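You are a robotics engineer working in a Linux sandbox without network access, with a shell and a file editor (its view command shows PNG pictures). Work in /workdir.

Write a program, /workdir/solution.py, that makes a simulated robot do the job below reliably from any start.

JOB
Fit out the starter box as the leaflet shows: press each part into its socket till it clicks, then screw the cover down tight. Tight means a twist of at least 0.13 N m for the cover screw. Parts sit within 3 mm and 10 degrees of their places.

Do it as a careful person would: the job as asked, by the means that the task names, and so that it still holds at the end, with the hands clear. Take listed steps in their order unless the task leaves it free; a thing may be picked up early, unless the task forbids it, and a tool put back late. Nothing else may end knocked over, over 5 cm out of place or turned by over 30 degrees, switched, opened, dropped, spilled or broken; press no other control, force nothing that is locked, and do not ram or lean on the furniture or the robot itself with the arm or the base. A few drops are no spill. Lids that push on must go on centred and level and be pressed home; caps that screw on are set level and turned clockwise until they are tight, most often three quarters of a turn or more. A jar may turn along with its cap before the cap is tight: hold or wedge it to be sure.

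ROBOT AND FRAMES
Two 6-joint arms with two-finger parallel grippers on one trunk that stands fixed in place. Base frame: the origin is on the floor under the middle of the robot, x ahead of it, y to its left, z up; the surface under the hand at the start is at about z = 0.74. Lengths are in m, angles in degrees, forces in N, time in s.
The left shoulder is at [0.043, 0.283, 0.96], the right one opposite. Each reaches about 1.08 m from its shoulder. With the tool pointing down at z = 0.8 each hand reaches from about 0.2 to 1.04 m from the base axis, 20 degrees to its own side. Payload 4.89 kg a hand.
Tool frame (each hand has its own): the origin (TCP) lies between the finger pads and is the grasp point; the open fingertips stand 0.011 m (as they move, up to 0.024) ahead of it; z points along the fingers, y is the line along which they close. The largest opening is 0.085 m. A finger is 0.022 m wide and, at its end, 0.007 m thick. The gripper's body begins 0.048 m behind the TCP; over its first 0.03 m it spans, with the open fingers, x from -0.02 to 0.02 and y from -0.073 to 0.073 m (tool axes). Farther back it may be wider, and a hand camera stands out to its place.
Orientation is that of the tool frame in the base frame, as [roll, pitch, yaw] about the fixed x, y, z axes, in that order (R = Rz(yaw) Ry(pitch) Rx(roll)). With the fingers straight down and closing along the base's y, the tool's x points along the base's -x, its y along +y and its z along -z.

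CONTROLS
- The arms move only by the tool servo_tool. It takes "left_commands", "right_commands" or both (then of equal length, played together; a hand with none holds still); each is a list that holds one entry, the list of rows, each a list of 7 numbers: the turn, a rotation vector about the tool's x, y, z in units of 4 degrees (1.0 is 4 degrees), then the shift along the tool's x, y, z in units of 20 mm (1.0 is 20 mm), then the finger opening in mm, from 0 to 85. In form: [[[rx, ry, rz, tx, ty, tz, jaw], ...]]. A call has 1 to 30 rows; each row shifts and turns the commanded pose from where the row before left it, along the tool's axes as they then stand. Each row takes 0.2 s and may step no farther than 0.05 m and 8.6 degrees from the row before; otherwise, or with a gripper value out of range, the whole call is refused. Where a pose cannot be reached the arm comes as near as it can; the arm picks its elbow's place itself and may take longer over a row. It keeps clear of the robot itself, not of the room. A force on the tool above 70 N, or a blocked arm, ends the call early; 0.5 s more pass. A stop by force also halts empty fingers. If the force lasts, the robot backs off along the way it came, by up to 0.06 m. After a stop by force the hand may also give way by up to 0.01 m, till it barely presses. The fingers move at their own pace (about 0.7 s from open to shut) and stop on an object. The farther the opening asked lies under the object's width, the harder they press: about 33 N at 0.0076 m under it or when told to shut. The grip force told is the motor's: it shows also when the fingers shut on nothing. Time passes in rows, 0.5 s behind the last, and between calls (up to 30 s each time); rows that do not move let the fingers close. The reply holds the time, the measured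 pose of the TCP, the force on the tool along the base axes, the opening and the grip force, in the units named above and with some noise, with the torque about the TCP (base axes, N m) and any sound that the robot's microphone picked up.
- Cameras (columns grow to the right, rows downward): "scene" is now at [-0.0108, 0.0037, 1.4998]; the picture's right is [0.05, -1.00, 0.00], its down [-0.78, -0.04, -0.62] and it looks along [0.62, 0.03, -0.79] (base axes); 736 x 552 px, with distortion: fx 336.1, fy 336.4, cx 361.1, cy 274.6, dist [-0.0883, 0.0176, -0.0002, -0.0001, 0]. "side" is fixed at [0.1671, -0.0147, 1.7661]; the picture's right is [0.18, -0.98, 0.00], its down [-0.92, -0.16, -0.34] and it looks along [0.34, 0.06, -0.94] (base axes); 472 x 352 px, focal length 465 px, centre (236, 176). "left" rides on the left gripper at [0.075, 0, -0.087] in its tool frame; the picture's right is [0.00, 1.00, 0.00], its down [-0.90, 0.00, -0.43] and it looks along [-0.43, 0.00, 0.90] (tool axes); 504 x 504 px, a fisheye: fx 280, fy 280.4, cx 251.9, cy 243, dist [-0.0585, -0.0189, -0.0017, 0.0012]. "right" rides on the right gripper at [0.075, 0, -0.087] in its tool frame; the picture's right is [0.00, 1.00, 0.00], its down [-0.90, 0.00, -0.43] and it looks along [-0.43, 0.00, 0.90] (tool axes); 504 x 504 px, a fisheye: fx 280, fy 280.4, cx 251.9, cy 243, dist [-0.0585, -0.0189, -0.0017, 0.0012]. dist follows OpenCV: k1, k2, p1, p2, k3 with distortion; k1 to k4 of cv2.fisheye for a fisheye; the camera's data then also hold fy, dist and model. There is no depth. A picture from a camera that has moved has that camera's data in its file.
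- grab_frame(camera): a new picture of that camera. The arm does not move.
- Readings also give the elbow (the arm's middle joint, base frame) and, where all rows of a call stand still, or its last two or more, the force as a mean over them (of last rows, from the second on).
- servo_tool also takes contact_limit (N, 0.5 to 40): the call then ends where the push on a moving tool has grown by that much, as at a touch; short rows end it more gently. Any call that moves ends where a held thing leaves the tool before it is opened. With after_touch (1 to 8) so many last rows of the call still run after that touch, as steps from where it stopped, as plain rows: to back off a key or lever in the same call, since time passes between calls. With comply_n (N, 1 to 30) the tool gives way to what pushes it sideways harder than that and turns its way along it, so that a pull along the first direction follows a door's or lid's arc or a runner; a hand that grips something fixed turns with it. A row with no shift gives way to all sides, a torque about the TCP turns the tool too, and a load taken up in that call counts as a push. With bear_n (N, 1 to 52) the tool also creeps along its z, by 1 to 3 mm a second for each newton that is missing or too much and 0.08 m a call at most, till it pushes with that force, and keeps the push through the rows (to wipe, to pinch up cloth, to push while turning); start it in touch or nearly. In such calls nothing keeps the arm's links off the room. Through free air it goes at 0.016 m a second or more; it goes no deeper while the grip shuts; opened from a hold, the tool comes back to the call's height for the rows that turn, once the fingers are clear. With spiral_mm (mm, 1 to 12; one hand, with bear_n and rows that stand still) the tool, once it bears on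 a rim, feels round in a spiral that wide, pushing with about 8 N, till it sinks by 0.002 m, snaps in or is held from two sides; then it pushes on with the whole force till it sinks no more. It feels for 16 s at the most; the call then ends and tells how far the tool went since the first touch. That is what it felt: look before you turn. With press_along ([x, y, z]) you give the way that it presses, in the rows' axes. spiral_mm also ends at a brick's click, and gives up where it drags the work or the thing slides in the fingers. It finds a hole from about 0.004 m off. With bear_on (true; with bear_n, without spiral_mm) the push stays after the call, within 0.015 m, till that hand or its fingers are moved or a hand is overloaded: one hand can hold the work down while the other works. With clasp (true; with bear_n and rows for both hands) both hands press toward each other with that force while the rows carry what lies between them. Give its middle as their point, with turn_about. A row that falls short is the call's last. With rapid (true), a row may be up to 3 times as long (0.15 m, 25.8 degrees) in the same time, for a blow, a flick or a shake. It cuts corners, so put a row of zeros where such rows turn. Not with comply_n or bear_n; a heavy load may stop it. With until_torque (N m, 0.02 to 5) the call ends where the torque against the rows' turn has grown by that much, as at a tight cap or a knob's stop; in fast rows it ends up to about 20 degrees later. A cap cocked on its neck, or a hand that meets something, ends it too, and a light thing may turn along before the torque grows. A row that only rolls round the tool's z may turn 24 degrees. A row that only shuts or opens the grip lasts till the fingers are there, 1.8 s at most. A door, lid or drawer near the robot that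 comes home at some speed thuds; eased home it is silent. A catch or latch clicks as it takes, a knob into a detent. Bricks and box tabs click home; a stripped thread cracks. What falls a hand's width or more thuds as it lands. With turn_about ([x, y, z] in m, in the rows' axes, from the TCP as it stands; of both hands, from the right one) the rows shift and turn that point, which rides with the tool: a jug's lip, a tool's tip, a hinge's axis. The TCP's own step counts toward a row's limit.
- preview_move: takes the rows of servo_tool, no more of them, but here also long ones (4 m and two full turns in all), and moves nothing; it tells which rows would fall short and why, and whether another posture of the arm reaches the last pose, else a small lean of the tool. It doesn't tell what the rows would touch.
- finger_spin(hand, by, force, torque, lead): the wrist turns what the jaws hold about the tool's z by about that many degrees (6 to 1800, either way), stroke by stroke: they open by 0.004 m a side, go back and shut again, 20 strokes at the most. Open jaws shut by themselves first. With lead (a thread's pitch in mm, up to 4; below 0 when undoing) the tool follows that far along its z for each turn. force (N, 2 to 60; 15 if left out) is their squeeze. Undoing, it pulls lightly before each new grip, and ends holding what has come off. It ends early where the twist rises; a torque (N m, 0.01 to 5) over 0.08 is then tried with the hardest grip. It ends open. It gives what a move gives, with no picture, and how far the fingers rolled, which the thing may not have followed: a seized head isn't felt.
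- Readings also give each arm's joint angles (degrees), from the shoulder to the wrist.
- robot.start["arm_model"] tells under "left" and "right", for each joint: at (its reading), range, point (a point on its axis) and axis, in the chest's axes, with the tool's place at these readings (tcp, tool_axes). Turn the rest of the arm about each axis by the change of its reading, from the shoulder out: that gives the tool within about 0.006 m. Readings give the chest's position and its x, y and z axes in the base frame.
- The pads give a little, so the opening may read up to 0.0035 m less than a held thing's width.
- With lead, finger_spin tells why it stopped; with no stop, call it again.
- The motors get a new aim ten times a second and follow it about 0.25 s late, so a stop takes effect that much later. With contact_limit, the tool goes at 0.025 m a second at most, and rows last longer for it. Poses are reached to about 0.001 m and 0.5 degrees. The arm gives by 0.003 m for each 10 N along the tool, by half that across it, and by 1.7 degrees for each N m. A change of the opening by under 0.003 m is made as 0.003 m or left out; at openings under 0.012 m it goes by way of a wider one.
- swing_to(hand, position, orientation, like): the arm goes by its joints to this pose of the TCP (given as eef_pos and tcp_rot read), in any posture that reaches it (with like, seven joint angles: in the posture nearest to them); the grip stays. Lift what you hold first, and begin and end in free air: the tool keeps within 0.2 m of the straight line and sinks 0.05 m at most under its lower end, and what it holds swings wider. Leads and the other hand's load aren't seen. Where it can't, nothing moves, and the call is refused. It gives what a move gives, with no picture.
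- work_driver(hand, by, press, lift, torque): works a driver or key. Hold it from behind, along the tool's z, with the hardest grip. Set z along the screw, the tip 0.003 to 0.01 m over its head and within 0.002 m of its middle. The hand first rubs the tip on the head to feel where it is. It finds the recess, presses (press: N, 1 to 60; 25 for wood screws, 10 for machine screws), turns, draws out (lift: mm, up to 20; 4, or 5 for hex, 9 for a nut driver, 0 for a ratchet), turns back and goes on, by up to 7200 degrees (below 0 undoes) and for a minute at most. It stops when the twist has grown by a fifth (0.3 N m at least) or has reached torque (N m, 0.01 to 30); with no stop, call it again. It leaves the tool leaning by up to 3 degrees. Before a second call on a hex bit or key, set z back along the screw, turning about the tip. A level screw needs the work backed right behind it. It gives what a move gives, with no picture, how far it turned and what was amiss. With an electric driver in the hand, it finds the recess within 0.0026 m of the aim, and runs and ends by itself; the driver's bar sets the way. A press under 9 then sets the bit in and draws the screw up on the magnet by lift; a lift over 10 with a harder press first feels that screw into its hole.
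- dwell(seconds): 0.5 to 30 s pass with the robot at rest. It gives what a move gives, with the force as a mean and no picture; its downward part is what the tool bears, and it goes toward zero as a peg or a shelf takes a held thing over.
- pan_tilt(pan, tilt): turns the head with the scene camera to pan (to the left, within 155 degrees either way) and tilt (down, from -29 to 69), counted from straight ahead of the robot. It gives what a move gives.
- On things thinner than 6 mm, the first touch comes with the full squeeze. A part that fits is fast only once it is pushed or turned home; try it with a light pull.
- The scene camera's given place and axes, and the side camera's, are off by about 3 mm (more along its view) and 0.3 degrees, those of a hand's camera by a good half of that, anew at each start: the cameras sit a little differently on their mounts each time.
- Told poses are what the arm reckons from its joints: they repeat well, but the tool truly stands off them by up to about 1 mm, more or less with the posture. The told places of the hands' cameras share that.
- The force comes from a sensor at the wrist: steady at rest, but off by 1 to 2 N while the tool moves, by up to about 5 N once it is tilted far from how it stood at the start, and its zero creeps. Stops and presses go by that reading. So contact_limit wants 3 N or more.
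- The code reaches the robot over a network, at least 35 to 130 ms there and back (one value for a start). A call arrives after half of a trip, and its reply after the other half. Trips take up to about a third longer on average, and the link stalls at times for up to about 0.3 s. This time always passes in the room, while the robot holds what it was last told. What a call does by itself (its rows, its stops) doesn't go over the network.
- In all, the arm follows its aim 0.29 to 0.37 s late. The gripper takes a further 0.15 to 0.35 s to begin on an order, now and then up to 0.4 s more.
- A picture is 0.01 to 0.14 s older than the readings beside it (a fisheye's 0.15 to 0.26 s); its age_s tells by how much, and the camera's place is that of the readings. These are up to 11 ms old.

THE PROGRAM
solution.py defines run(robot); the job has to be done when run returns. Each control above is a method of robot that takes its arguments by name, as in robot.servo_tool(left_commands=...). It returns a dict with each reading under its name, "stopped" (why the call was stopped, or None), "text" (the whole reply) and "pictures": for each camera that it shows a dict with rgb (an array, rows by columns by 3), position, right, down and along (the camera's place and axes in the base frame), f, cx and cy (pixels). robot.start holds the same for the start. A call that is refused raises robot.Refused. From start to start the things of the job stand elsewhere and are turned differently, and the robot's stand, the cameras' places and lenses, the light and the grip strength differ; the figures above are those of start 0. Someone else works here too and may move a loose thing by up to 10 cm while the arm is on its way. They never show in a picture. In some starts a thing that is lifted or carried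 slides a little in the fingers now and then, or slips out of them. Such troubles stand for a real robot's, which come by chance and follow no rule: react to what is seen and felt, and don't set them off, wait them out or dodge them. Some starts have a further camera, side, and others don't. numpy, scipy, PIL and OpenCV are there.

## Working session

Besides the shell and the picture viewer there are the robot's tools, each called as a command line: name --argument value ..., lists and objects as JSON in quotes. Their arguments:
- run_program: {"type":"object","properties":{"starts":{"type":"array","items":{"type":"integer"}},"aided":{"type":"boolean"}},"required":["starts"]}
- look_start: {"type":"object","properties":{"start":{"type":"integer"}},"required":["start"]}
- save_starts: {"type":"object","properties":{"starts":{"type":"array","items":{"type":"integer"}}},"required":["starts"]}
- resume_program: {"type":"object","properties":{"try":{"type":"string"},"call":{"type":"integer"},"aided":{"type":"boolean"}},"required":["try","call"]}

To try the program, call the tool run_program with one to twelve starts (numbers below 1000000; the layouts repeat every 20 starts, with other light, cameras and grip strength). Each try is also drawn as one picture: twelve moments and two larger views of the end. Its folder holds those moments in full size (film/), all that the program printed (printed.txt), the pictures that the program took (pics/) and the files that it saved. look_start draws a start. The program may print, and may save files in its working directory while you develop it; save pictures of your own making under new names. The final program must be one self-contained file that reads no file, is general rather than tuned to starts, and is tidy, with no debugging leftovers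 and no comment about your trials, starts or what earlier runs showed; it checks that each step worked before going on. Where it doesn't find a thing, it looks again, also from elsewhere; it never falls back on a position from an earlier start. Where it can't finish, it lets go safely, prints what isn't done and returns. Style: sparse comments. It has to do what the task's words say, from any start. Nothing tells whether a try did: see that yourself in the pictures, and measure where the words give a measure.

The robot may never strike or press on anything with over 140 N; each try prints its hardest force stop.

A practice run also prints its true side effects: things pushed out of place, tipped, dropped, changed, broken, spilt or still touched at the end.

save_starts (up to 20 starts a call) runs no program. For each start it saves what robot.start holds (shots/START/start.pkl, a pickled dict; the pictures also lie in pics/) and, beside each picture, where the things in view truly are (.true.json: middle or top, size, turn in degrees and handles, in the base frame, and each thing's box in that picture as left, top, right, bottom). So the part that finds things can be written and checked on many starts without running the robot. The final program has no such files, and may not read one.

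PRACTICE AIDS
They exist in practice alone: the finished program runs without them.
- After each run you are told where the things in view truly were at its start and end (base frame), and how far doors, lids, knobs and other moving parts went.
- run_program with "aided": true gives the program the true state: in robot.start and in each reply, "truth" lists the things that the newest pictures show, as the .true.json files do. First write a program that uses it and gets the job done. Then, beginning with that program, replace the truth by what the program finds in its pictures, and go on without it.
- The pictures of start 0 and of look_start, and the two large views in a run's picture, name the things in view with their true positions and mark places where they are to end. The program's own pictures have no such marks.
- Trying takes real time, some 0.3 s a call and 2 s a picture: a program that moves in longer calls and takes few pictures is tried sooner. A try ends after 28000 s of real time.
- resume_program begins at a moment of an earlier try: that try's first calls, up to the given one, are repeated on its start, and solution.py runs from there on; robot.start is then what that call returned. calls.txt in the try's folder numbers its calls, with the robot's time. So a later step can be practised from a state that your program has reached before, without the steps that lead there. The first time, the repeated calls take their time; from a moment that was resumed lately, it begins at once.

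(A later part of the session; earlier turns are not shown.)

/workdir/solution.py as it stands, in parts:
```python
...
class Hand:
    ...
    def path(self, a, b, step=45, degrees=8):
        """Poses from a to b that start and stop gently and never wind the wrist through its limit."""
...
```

run_program --starts '[310,311,312,313,314]'

```text
start 310: the program ran to its end; ended at 2251 s after 763 calls; force stops 0; side effects: none; picture: runs/055_start310/film.png
truly, at the start (base frame, m): starter cover middle [0.57, 0.29, 0.798], turned 0.0 degrees; start capacitor middle [0.713, -0.305, 0.757], turned 6.0 degrees; air switch middle [0.648, -0.113, 0.771], turned -45.0 degrees; start relay middle [0.627, -0.353, 0.756], turned -74.0 degrees; surge module middle [0.577, -0.337, 0.749], turned 73.0 degrees; overload breaker middle [0.72, -0.236, 0.748], turned -7.0 degrees; red jumper middle [0.479, -0.163, 0.764], turned 82.0 degrees; yellow jumper middle [0.46, -0.224, 0.764], turned 63.0 degrees; green jumper middle [0.425, -0.121, 0.747], turned 5.0 degrees; cartridge fuse middle [0.57, -0.217, 0.768], turned 0.0 degrees; cartridge fuse middle [0.57, -0.271, 0.768], turned 0.0 degrees; cover screw middle [0.498, 0.192, 0.772], turned -90.0 degrees; cover screw middle [0.498, -0.11, 0.772], turned -90.0 degrees; starter base middle [0.545, 0.045, 0.793], turned -90.0 degrees; starter kit board middle [0.57, 0.045, 0.755], turned -90.0 degrees; starter box leaflet middle [0.835, 0.094, 0.873], turned -88.0 degrees
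truly, at the end (base frame, m): starter cover middle [0.546, 0.045, 0.812], turned 90.0 degrees; start capacitor middle [0.575, 0.109, 0.795], turned -78.0 degrees; air switch middle [0.569, 0.055, 0.784], turned -89.0 degrees; start relay middle [0.573, 0.007, 0.787], turned -90.0 degrees; surge module middle [0.575, -0.029, 0.79], turned -90.0 degrees; overload breaker middle [0.512, -0.032, 0.788], turned 90.0 degrees; red jumper middle [0.511, 0.055, 0.781], turned 90.0 degrees; yellow jumper middle [0.511, 0.027, 0.781], turned 89.0 degrees; green jumper middle [0.511, -0.001, 0.781], turned -90.0 degrees; cartridge fuse middle [0.501, 0.103, 0.78], turned -90.0 degrees; cartridge fuse middle [0.53, 0.103, 0.78], turned 90.0 degrees; cover screw middle [0.545, 0.143, 0.834], turned 125.0 degrees; cover screw middle [0.545, -0.053, 0.834], turned 179.0 degrees; crumpled work shirt middle [0.629, 0.532, 0.786], its own corners (two of the hem, then the upper outer ends) [[0.586, 0.434, 0.742], [0.604, 0.465, 0.741], [0.668, 0.435, 0.771], [0.654, 0.436, 0.744]], the middle of its top edge [0.65, 0.59, 0.819], 13% lying open; shop towel middle [0.646, -0.482, 0.756], its own corners [[0.672, -0.504, 0.741], [0.706, -0.415, 0.772], [0.666, -0.375, 0.741], [0.547, -0.589, 0.741]], 27% lying open
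screw: tightened to 0.23 N m
screw: tightened to 0.25 N m
All parts are in and the cover is screwed down.

start 311: the program ran to its end; ended at 2241 s after 764 calls; force stops 0; side effects: none; picture: runs/055_start311/film.png
truly, at the start (base frame, m): starter cover middle [0.57, 0.29, 0.798], turned 0.0 degrees; start capacitor middle [0.666, -0.046, 0.774], turned -167.0 degrees; air switch middle [0.642, -0.11, 0.771], turned 17.0 degrees; start relay middle [0.685, -0.252, 0.768], turned 19.0 degrees; surge module middle [0.665, 0.046, 0.766], turned 122.0 degrees; overload breaker middle [0.636, -0.187, 0.765], turned -173.0 degrees; red jumper middle [0.436, -0.231, 0.747], turned 105.0 degrees; yellow jumper middle [0.413, -0.125, 0.747], turned 61.0 degrees; green jumper middle [0.515, -0.315, 0.752], turned -104.0 degrees; cartridge fuse middle [0.57, -0.217, 0.768], turned 0.0 degrees; cartridge fuse middle [0.57, -0.271, 0.768], turned 0.0 degrees; cover screw middle [0.498, 0.192, 0.772], turned -90.0 degrees; cover screw middle [0.498, -0.11, 0.772], turned -90.0 degrees; starter base middle [0.545, 0.045, 0.793], turned -90.0 degrees; starter kit board middle [0.57, 0.045, 0.755], turned -90.0 degrees; shop towel middle [0.646, -0.482, 0.756], its own corners [[0.672, -0.504, 0.741], [0.706, -0.415, 0.772], [0.666, -0.375, 0.741], [0.547, -0.589, 0.741]], 27% lying open
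truly, at the end (base frame, m): starter cover middle [0.545, 0.045, 0.812], turned -90.0 degrees; start capacitor middle [0.575, 0.109, 0.795], turned -74.0 degrees; air switch middle [0.569, 0.055, 0.784], turned -90.0 degrees; start relay middle [0.573, 0.007, 0.787], turned -89.0 degrees; surge module middle [0.575, -0.029, 0.79], turned 90.0 degrees; overload breaker middle [0.512, -0.032, 0.788], turned -90.0 degrees; red jumper middle [0.511, 0.055, 0.781], turned 90.0 degrees; yellow jumper middle [0.511, 0.027, 0.781], turned -89.0 degrees; green jumper middle [0.511, -0.001, 0.781], turned -90.0 degrees; cartridge fuse middle [0.501, 0.103, 0.78], turned -90.0 degrees; cartridge fuse middle [0.53, 0.103, 0.78], turned 91.0 degrees; cover screw middle [0.545, 0.143, 0.834], turned 62.0 degrees; cover screw middle [0.545, -0.053, 0.834], turned -100.0 degrees; crumpled work shirt middle [0.629, 0.532, 0.786], its own corners (two of the hem, then the upper outer ends) [[0.586, 0.434, 0.742], [0.604, 0.465, 0.741], [0.668, 0.435, 0.771], [0.654, 0.436, 0.744]], the middle of its top edge [0.65, 0.59, 0.819], 13% lying open; shop towel middle [0.646, -0.482, 0.756], its own corners [[0.672, -0.504, 0.741], [0.706, -0.415, 0.772], [0.666, -0.375, 0.741], [0.547, -0.589, 0.741]], 27% lying open
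screw: tightened to 0.28 N m
screw: tightened to 0.28 N m
All parts are in and the cover is screwed down.

start 312: the program ran to its end; ended at 2077 s after 725 calls; force stops 0; side effects: none; picture: runs/055_start312/film.png
truly, at the start (base frame, m): starter cover middle [0.57, 0.19, 0.798], turned 0.0 degrees; start capacitor middle [0.64, -0.215, 0.783], turned -90.0 degrees; air switch middle [0.662, -0.292, 0.771], turned -92.0 degrees; start relay middle [0.712, -0.339, 0.751], turned -170.0 degrees; surge module middle [0.722, -0.4, 0.749], turned -118.0 degrees; overload breaker middle [0.564, -0.289, 0.765], turned -171.0 degrees; red jumper middle [0.476, -0.288, 0.764], turned 106.0 degrees; yellow jumper middle [0.409, -0.173, 0.747], turned -139.0 degrees; green jumper middle [0.4, -0.31, 0.747], turned 137.0 degrees; cartridge fuse middle [0.57, -0.317, 0.768], turned 0.0 degrees; cartridge fuse middle [0.57, -0.371, 0.768], turned 0.0 degrees; cover screw middle [0.498, 0.092, 0.772], turned -90.0 degrees; cover screw middle [0.498, -0.21, 0.772], turned -90.0 degrees; starter base middle [0.545, -0.055, 0.793], turned -90.0 degrees; starter kit board middle [0.57, -0.055, 0.755], turned -90.0 degrees; starter box leaflet middle [0.847, -0.043, 0.873], turned -86.0 degrees
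truly, at the end (base frame, m): starter cover middle [0.545, -0.055, 0.812], turned -90.0 degrees; start capacitor middle [0.575, 0.009, 0.795], turned -45.0 degrees; air switch middle [0.569, -0.045, 0.784], turned -91.0 degrees; start relay middle [0.573, -0.093, 0.787], turned -90.0 degrees; surge module middle [0.575, -0.129, 0.79], turned 90.0 degrees; overload breaker middle [0.512, -0.132, 0.788], turned 89.0 degrees; red jumper middle [0.511, -0.045, 0.781], turned -91.0 degrees; yellow jumper middle [0.511, -0.073, 0.781], turned 90.0 degrees; green jumper middle [0.511, -0.101, 0.781], turned -90.0 degrees; cartridge fuse middle [0.501, 0.003, 0.78], turned 90.0 degrees; cartridge fuse middle [0.53, 0.003, 0.78], turned -90.0 degrees; cover screw middle [0.545, 0.043, 0.834], turned -7.0 degrees; cover screw middle [0.545, -0.153, 0.834], turned -127.0 degrees; crumpled work shirt middle [0.629, 0.432, 0.786], its own corners (two of the hem, then the upper outer ends) [[0.586, 0.333, 0.742], [0.605, 0.365, 0.741], [0.669, 0.335, 0.771], [0.655, 0.336, 0.744]], the middle of its top edge [0.65, 0.49, 0.819], 13% lying open; shop towel middle [0.646, -0.583, 0.756], its own corners [[0.672, -0.604, 0.741], [0.706, -0.516, 0.772], [0.666, -0.475, 0.741], [0.547, -0.689, 0.741]], 27% lying open
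screw: tightened to 0.23 N m
screw: tightened to 0.22 N m
All parts are in and the cover is screwed down.

start 313: the program ran to its end; ended at 2473 s after 879 calls; force stops 0; side effects: none; picture: runs/055_start313/film.png
truly, at the start (base frame, m): starter cover middle [0.67, 0.34, 0.798], turned 0.0 degrees; start capacitor middle [0.658, -0.111, 0.774], turned 8.0 degrees; air switch middle [0.807, -0.18, 0.762], turned -104.0 degrees; start relay middle [0.779, -0.306, 0.751], turned 108.0 degrees; surge module middle [0.748, 0.038, 0.766], turned -108.0 degrees; overload breaker middle [0.755, -0.015, 0.765], turned 170.0 degrees; red jumper middle [0.518, -0.058, 0.747], turned -78.0 degrees; yellow jumper middle [0.529, -0.15, 0.752], turned 178.0 degrees; green jumper middle [0.508, -0.16, 0.747], turned 7.0 degrees; cartridge fuse middle [0.67, -0.167, 0.768], turned 0.0 degrees; cartridge fuse middle [0.67, -0.221, 0.768], turned 0.0 degrees; cover screw middle [0.598, 0.242, 0.772], turned -90.0 degrees; cover screw middle [0.598, -0.06, 0.772], turned -90.0 degrees; starter base middle [0.645, 0.095, 0.793], turned -90.0 degrees; starter kit board middle [0.67, 0.095, 0.755], turned -90.0 degrees; shop towel middle [0.746, -0.433, 0.756], its own corners [[0.772, -0.454, 0.741], [0.806, -0.366, 0.772], [0.766, -0.325, 0.741], [0.647, -0.539, 0.741]], 27% lying open
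truly, at the end (base frame, m): starter cover middle [0.644, 0.095, 0.812], turned 90.0 degrees; start capacitor middle [0.676, 0.159, 0.796], turned -117.0 degrees; air switch middle [0.669, 0.105, 0.784], turned -90.0 degrees; start relay middle [0.673, 0.057, 0.787], turned -91.0 degrees; surge module middle [0.675, 0.021, 0.79], turned -89.0 degrees; overload breaker middle [0.612, 0.018, 0.788], turned -90.0 degrees; red jumper middle [0.611, 0.105, 0.781], turned -91.0 degrees; yellow jumper middle [0.611, 0.077, 0.781], turned 90.0 degrees; green jumper middle [0.611, 0.049, 0.781], turned -90.0 degrees; cartridge fuse middle [0.601, 0.153, 0.78], turned 89.0 degrees; cartridge fuse middle [0.63, 0.153, 0.78], turned -90.0 degrees; cover screw middle [0.645, 0.193, 0.834], turned 61.0 degrees; cover screw middle [0.645, -0.003, 0.834], turned 107.0 degrees
screw: tightened to 0.27 N m
screw: tightened to 0.28 N m
All parts are in and the cover is screwed down.

start 314: the program ran to its end; ended at 2258 s after 802 calls; force stops 0; side effects: none; picture: runs/055_start314/film.png
truly, at the start (base frame, m): starter cover middle [0.62, 0.24, 0.798], turned 0.0 degrees; start capacitor middle [0.762, -0.251, 0.766], turned 4.0 degrees; air switch middle [0.608, -0.172, 0.771], turned 94.0 degrees; start relay middle [0.691, -0.382, 0.751], turned 2.0 degrees; surge module middle [0.764, -0.299, 0.756], turned 11.0 degrees; overload breaker middle [0.627, -0.381, 0.748], turned 110.0 degrees; red jumper middle [0.521, -0.345, 0.764], turned -113.0 degrees; yellow jumper middle [0.5, -0.307, 0.764], turned 179.0 degrees; green jumper middle [0.529, -0.21, 0.764], turned 169.0 degrees; cartridge fuse middle [0.62, -0.267, 0.768], turned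 0.0 degrees; cartridge fuse middle [0.62, -0.321, 0.768], turned 0.0 degrees; cover screw middle [0.548, 0.142, 0.772], turned -90.0 degrees; cover screw middle [0.548, -0.16, 0.772], turned -90.0 degrees; starter base middle [0.595, -0.005, 0.793], turned -90.0 degrees; starter kit board middle [0.62, -0.005, 0.755], turned -90.0 degrees; shop towel middle [0.696, -0.533, 0.756], its own corners [[0.722, -0.554, 0.741], [0.756, -0.466, 0.772], [0.716, -0.425, 0.741], [0.597, -0.639, 0.741]], 27% lying open
truly, at the end (base frame, m): starter cover middle [0.595, -0.006, 0.812], turned 90.0 degrees; start capacitor middle [0.625, 0.059, 0.795], turned 17.0 degrees; air switch middle [0.619, 0.005, 0.784], turned -89.0 degrees; start relay middle [0.623, -0.043, 0.787], turned -90.0 degrees; surge module middle [0.624, -0.079, 0.79], turned 91.0 degrees; overload breaker middle [0.562, -0.082, 0.788], turned -90.0 degrees; red jumper middle [0.561, 0.005, 0.781], turned 90.0 degrees; yellow jumper middle [0.561, -0.023, 0.781], turned -90.0 degrees; green jumper middle [0.561, -0.051, 0.781], turned -89.0 degrees; cartridge fuse middle [0.551, 0.053, 0.78], turned -90.0 degrees; cartridge fuse middle [0.58, 0.053, 0.78], turned -90.0 degrees; cover screw middle [0.595, 0.093, 0.834], turned -151.0 degrees; cover screw middle [0.595, -0.103, 0.834], turned -137.0 degrees; crumpled work shirt middle [0.679, 0.482, 0.786], its own corners (two of the hem, then the upper outer ends) [[0.636, 0.383, 0.742], [0.655, 0.415, 0.741], [0.719, 0.385, 0.771], [0.705, 0.386, 0.744]], the middle of its top edge [0.7, 0.54, 0.819], 13% lying open
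screw: tightened to 0.28 N m
screw: tightened to 0.25 N m
All parts are in and the cover is screwed down.
```

run_program --starts '[315,316,317,318,319]'

```text
start 315: the program ran to its end; ended at 2206 s after 748 calls; force stops 0; side effects: none; picture: runs/056_start315/film.png
truly, at the start (base frame, m): starter cover middle [0.62, 0.24, 0.798], turned 0.0 degrees; start capacitor middle [0.688, -0.237, 0.774], turned -166.0 degrees; air switch middle [0.655, -0.392, 0.755], turned 89.0 degrees; start relay middle [0.682, -0.289, 0.768], turned -76.0 degrees; surge module middle [0.754, -0.348, 0.758], turned -3.0 degrees; overload breaker middle [0.701, -0.109, 0.765], turned 156.0 degrees; red jumper middle [0.456, -0.35, 0.747], turned -41.0 degrees; yellow jumper middle [0.486, -0.26, 0.747], turned 101.0 degrees; green jumper middle [0.56, -0.203, 0.764], turned -82.0 degrees; cartridge fuse middle [0.62, -0.267, 0.768], turned 0.0 degrees; cartridge fuse middle [0.62, -0.321, 0.768], turned 0.0 degrees; cover screw middle [0.548, 0.142, 0.772], turned -90.0 degrees; cover screw middle [0.548, -0.16, 0.772], turned -90.0 degrees; starter base middle [0.595, -0.005, 0.793], turned -90.0 degrees; shop towel middle [0.696, -0.533, 0.756], its own corners [[0.722, -0.554, 0.741], [0.756, -0.466, 0.772], [0.716, -0.425, 0.741], [0.597, -0.639, 0.741]], 27% lying open; starter kit board middle [0.62, -0.005, 0.755], turned -90.0 degrees
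truly, at the end (base frame, m): starter cover middle [0.594, -0.005, 0.812], turned -90.0 degrees; start capacitor middle [0.624, 0.059, 0.795], turned 160.0 degrees; air switch middle [0.617, 0.005, 0.784], turned -89.0 degrees; start relay middle [0.622, -0.043, 0.788], turned -90.0 degrees; surge module middle [0.624, -0.079, 0.79], turned 90.0 degrees; overload breaker middle [0.561, -0.082, 0.788], turned -90.0 degrees; red jumper middle [0.56, 0.005, 0.781], turned -90.0 degrees; yellow jumper middle [0.56, -0.023, 0.781], turned 90.0 degrees; green jumper middle [0.56, -0.051, 0.781], turned 90.0 degrees; cartridge fuse middle [0.55, 0.053, 0.78], turned 90.0 degrees; cartridge fuse middle [0.579, 0.053, 0.78], turned -90.0 degrees; cover screw middle [0.594, 0.093, 0.834], turned -115.0 degrees; cover screw middle [0.594, -0.103, 0.834], turned -28.0 degrees; crumpled work shirt middle [0.679, 0.482, 0.786], its own corners (two of the hem, then the upper outer ends) [[0.636, 0.383, 0.742], [0.655, 0.415, 0.741], [0.719, 0.385, 0.771], [0.705, 0.386, 0.744]], the middle of its top edge [0.7, 0.54, 0.819], 13% lying open
screw: tightened to 0.29 N m
screw: tightened to 0.26 N m
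All parts are in and the cover is screwed down.

start 316: the program ran to its end; ended at 2324 s after 832 calls; force stops 0; side effects: none; picture: runs/056_start316/film.png
truly, at the start (base frame, m): starter cover middle [0.57, 0.29, 0.798], turned 0.0 degrees; start capacitor middle [0.646, -0.148, 0.774], turned 175.0 degrees; air switch middle [0.716, -0.258, 0.755], turned -28.0 degrees; start relay middle [0.712, -0.328, 0.751], turned 45.0 degrees; surge module middle [0.636, -0.09, 0.766], turned 45.0 degrees; overload breaker middle [0.564, -0.34, 0.748], turned -66.0 degrees; red jumper middle [0.49, -0.238, 0.764], turned 18.0 degrees; yellow jumper middle [0.408, -0.149, 0.747], turned -57.0 degrees; green jumper middle [0.426, -0.04, 0.747], turned 91.0 degrees; cartridge fuse middle [0.57, -0.217, 0.768], turned 0.0 degrees; cartridge fuse middle [0.57, -0.271, 0.768], turned 0.0 degrees; cover screw middle [0.498, 0.192, 0.772], turned -90.0 degrees; cover screw middle [0.498, -0.11, 0.772], turned -90.0 degrees; starter base middle [0.545, 0.045, 0.793], turned -90.0 degrees; starter kit board middle [0.57, 0.045, 0.755], turned -90.0 degrees; shop towel middle [0.646, -0.483, 0.756], its own corners [[0.672, -0.504, 0.741], [0.706, -0.416, 0.772], [0.666, -0.375, 0.741], [0.547, -0.589, 0.741]], 27% lying open
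truly, at the end (base frame, m): starter cover middle [0.545, 0.046, 0.812], turned -90.0 degrees; start capacitor middle [0.575, 0.109, 0.795], turned 154.0 degrees; air switch middle [0.568, 0.055, 0.783], turned -89.0 degrees; start relay middle [0.573, 0.007, 0.788], turned -90.0 degrees; surge module middle [0.575, -0.029, 0.79], turned 90.0 degrees; overload breaker middle [0.512, -0.032, 0.788], turned 90.0 degrees; red jumper middle [0.511, 0.055, 0.781], turned 90.0 degrees; yellow jumper middle [0.511, 0.027, 0.781], turned 90.0 degrees; green jumper middle [0.511, -0.001, 0.781], turned -90.0 degrees; cartridge fuse middle [0.501, 0.103, 0.78], turned -90.0 degrees; cartridge fuse middle [0.53, 0.103, 0.78], turned -90.0 degrees; cover screw middle [0.545, 0.143, 0.834], turned 138.0 degrees; cover screw middle [0.545, -0.053, 0.834], turned 97.0 degrees; crumpled work shirt middle [0.629, 0.532, 0.786], its own corners (two of the hem, then the upper outer ends) [[0.586, 0.433, 0.742], [0.605, 0.465, 0.741], [0.669, 0.435, 0.771], [0.655, 0.436, 0.744]], the middle of its top edge [0.65, 0.59, 0.819], 13% lying open; shop towel middle [0.646, -0.483, 0.756], its own corners [[0.672, -0.504, 0.741], [0.706, -0.416, 0.772], [0.666, -0.375, 0.741], [0.547, -0.589, 0.741]], 27% lying open
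fuse: it slipped out of the fingers
screw: tightened to 0.25 N m
screw: tightened to 0.23 N m
All parts are in and the cover is screwed down.

start 317: the program ran to its end; ended at 2257 s after 793 calls; force stops 0; side effects: none; picture: runs/056_start317/film.png
truly, at the start (base frame, m): starter cover middle [0.62, 0.24, 0.798], turned 0.0 degrees; start capacitor middle [0.713, -0.024, 0.774], turned -113.0 degrees; air switch middle [0.606, -0.165, 0.771], turned -53.0 degrees; start relay middle [0.793, -0.31, 0.751], turned -150.0 degrees; surge module middle [0.668, -0.388, 0.749], turned 44.0 degrees; overload breaker middle [0.668, -0.148, 0.765], turned 170.0 degrees; red jumper middle [0.467, -0.341, 0.747], turned 121.0 degrees; yellow jumper middle [0.456, -0.116, 0.747], turned -169.0 degrees; green jumper middle [0.477, -0.225, 0.747], turned 32.0 degrees; cartridge fuse middle [0.62, -0.267, 0.768], turned 0.0 degrees; cartridge fuse middle [0.62, -0.321, 0.768], turned 0.0 degrees; cover screw middle [0.548, 0.142, 0.772], turned -90.0 degrees; cover screw middle [0.548, -0.16, 0.772], turned -90.0 degrees; starter base middle [0.595, -0.005, 0.793], turned -90.0 degrees; starter kit board middle [0.62, -0.005, 0.755], turned -90.0 degrees; starter box leaflet middle [0.906, 0.029, 0.873], turned -93.0 degrees
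truly, at the end (base frame, m): starter cover middle [0.594, -0.006, 0.812], turned 90.0 degrees; start capacitor middle [0.625, 0.059, 0.795], turned 164.0 degrees; air switch middle [0.619, 0.005, 0.784], turned -90.0 degrees; start relay middle [0.623, -0.043, 0.787], turned -90.0 degrees; surge module middle [0.625, -0.079, 0.79], turned 90.0 degrees; overload breaker middle [0.562, -0.082, 0.788], turned 91.0 degrees; red jumper middle [0.561, 0.005, 0.781], turned 90.0 degrees; yellow jumper middle [0.561, -0.023, 0.781], turned 90.0 degrees; green jumper middle [0.561, -0.051, 0.781], turned 90.0 degrees; cartridge fuse middle [0.551, 0.053, 0.78], turned -90.0 degrees; cartridge fuse middle [0.58, 0.053, 0.78], turned 90.0 degrees; cover screw middle [0.595, 0.093, 0.834], turned 63.0 degrees; cover screw middle [0.595, -0.103, 0.834], turned -163.0 degrees; crumpled work shirt middle [0.679, 0.482, 0.786], its own corners (two of the hem, then the upper outer ends) [[0.636, 0.384, 0.742], [0.654, 0.415, 0.741], [0.718, 0.385, 0.771], [0.704, 0.386, 0.744]], the middle of its top edge [0.7, 0.54, 0.819], 13% lying open
capacitor: it slipped out of the fingers
screw: tightened to 0.28 N m
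screw: tightened to 0.29 N m
All parts are in and the cover is screwed down.

start 318: the program ran to its end; ended at 2081 s after 748 calls; force stops 0; side effects: none; picture: runs/056_start318/film.png
truly, at the start (base frame, m): starter cover middle [0.561, 0.199, 0.798], turned 0.0 degrees; start capacitor middle [0.661, -0.154, 0.774], turned 138.0 degrees; air switch middle [0.667, -0.294, 0.771], turned 0.0 degrees; start relay middle [0.591, -0.45, 0.751], turned -74.0 degrees; surge module middle [0.734, -0.393, 0.749], turned -142.0 degrees; overload breaker middle [0.604, -0.216, 0.765], turned -178.0 degrees; red jumper middle [0.451, -0.267, 0.764], turned 171.0 degrees; yellow jumper middle [0.434, -0.116, 0.747], turned 107.0 degrees; green jumper middle [0.423, -0.199, 0.747], turned 7.0 degrees; cartridge fuse middle [0.57, -0.317, 0.768], turned 0.0 degrees; cartridge fuse middle [0.57, -0.371, 0.768], turned 0.0 degrees; cover screw middle [0.498, 0.092, 0.772], turned -90.0 degrees; cover screw middle [0.498, -0.21, 0.772], turned -90.0 degrees; starter base middle [0.545, -0.055, 0.793], turned -90.0 degrees; shop towel middle [0.646, -0.583, 0.756], its own corners [[0.672, -0.604, 0.741], [0.706, -0.516, 0.772], [0.666, -0.475, 0.741], [0.547, -0.689, 0.741]], 27% lying open; starter kit board middle [0.57, -0.055, 0.755], turned -90.0 degrees
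truly, at the end (base frame, m): starter cover middle [0.545, -0.055, 0.812], turned -90.0 degrees; start capacitor middle [0.574, 0.009, 0.795], turned 138.0 degrees; air switch middle [0.568, -0.045, 0.784], turned -91.0 degrees; start relay middle [0.573, -0.093, 0.788], turned -90.0 degrees; surge module middle [0.574, -0.129, 0.79], turned 91.0 degrees; overload breaker middle [0.511, -0.132, 0.788], turned 90.0 degrees; red jumper middle [0.51, -0.045, 0.781], turned 91.0 degrees; yellow jumper middle [0.51, -0.073, 0.781], turned -90.0 degrees; green jumper middle [0.51, -0.101, 0.781], turned 90.0 degrees; cartridge fuse middle [0.5, 0.003, 0.78], turned 90.0 degrees; cartridge fuse middle [0.529, 0.003, 0.78], turned -90.0 degrees; cover screw middle [0.544, 0.043, 0.834], turned 173.0 degrees; cover screw middle [0.544, -0.153, 0.834], turned -141.0 degrees; crumpled work shirt middle [0.629, 0.432, 0.786], its own corners (two of the hem, then the upper outer ends) [[0.586, 0.333, 0.742], [0.605, 0.365, 0.741], [0.669, 0.335, 0.771], [0.655, 0.336, 0.744]], the middle of its top edge [0.65, 0.49, 0.819], 13% lying open; shop towel middle [0.646, -0.583, 0.756], its own corners [[0.672, -0.604, 0.741], [0.706, -0.516, 0.772], [0.666, -0.475, 0.741], [0.547, -0.689, 0.741]], 27% lying open
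screw: tightened to 0.28 N m
screw: tightened to 0.23 N m
All parts are in and the cover is screwed down.

start 319: the program ran to its end; ended at 2109 s after 762 calls; force stops 0; side effects: none; picture: runs/056_start319/film.png
truly, at the start (base frame, m): starter cover middle [0.62, 0.39, 0.798], turned 0.0 degrees; start capacitor middle [0.718, 0.173, 0.774], turned 122.0 degrees; air switch middle [0.713, -0.109, 0.771], turned -71.0 degrees; start relay middle [0.723, -0.199, 0.768], turned -99.0 degrees; surge module middle [0.697, -0.029, 0.766], turned 73.0 degrees; overload breaker middle [0.648, -0.075, 0.765], turned -179.0 degrees; red jumper middle [0.49, 0.075, 0.756], turned 180.0 degrees; yellow jumper middle [0.459, -0.036, 0.747], turned -137.0 degrees; green jumper middle [0.474, 0.006, 0.752], turned -173.0 degrees; cartridge fuse middle [0.62, -0.117, 0.768], turned 0.0 degrees; cartridge fuse middle [0.62, -0.171, 0.768], turned 0.0 degrees; cover screw middle [0.548, 0.292, 0.772], turned -90.0 degrees; cover screw middle [0.548, -0.01, 0.772], turned -90.0 degrees; starter base middle [0.595, 0.145, 0.793], turned -90.0 degrees; starter kit board middle [0.62, 0.145, 0.755], turned -90.0 degrees; shop towel middle [0.696, -0.383, 0.756], its own corners [[0.722, -0.404, 0.741], [0.756, -0.316, 0.772], [0.716, -0.275, 0.741], [0.597, -0.489, 0.741]], 27% lying open
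truly, at the end (base frame, m): starter cover middle [0.595, 0.145, 0.812], turned 90.0 degrees; start capacitor middle [0.625, 0.209, 0.795], turned 124.0 degrees; air switch middle [0.619, 0.155, 0.785], turned -91.0 degrees; start relay middle [0.623, 0.107, 0.787], turned -90.0 degrees; surge module middle [0.625, 0.071, 0.79], turned 90.0 degrees; overload breaker middle [0.562, 0.068, 0.788], turned 90.0 degrees; red jumper middle [0.561, 0.155, 0.781], turned 90.0 degrees; yellow jumper middle [0.561, 0.127, 0.781], turned 90.0 degrees; green jumper middle [0.561, 0.099, 0.781], turned 90.0 degrees; cartridge fuse middle [0.551, 0.203, 0.78], turned -90.0 degrees; cartridge fuse middle [0.58, 0.203, 0.78], turned -90.0 degrees; cover screw middle [0.595, 0.243, 0.834], turned 56.0 degrees; cover screw middle [0.595, 0.047, 0.834], turned -52.0 degrees
screw: tightened to 0.26 N m
screw: tightened to 0.25 N m
All parts are in and the cover is screwed down.
```

```bash
cd /workdir && cmp solution.py runs/056_start319/solution.py && echo same && grep -n -i "truth\|pickle\|open(" solution.py; grep -l "slipped" runs/05[3-6]_start*/printed.txt | wc -l; cat runs/05[3-6]_start*/printed.txt | grep -c "slipped\|left the tool"; grep -h tightened runs/05[3-6]_start*/printed.txt | sort | uniq -c
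python - <<'E'
import glob, cv2, numpy as np, os
rows=[]
for d in sorted(glob.glob('runs/05[3-6]_start*')):
    ps=sorted(glob.glob(d+'/pics/*.png'), key=lambda p:int(os.path.basename(p).split('_')[0]))
    im=cv2.imread(ps[-2]); im=cv2.resize(im[20:330,60:444],None,fx=0.85,fy=0.85)
    cv2.putText(im,d.split('start')[1],(5,22),0,0.8,(0,255,255),2); rows.append(im)
cv2.imwrite('tmp/a.png',np.vstack([np.hstack(rows[i:i+5]) for i in range(0,20,5)]))
E
```

```text
same
6
13
      3 screw: tightened to 0.22 N m
      7 screw: tightened to 0.23 N m
      1 screw: tightened to 0.24 N m
      6 screw: tightened to 0.25 N m
      5 screw: tightened to 0.26 N m
      7 screw: tightened to 0.27 N m
      6 screw: tightened to 0.28 N m
      3 screw: tightened to 0.29 N m
      1 screw: tightened to 0.30 N m
      1 screw: tightened to 0.31 N m
```

View /workdir/tmp/a.png

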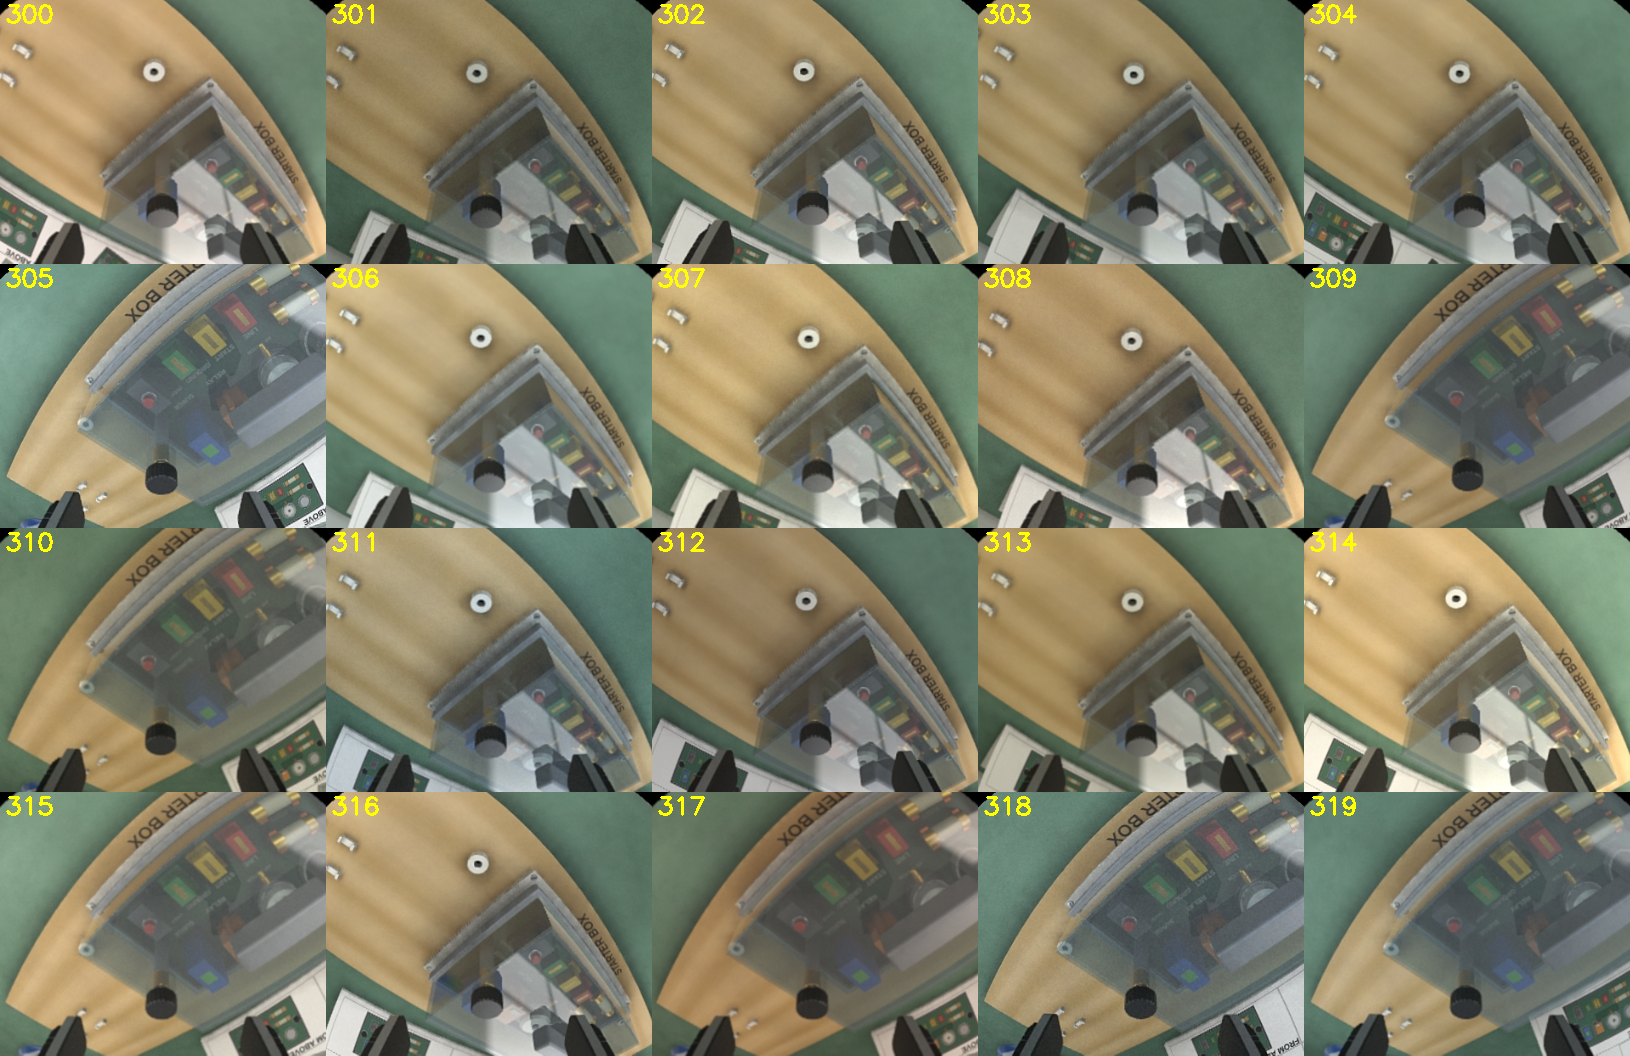

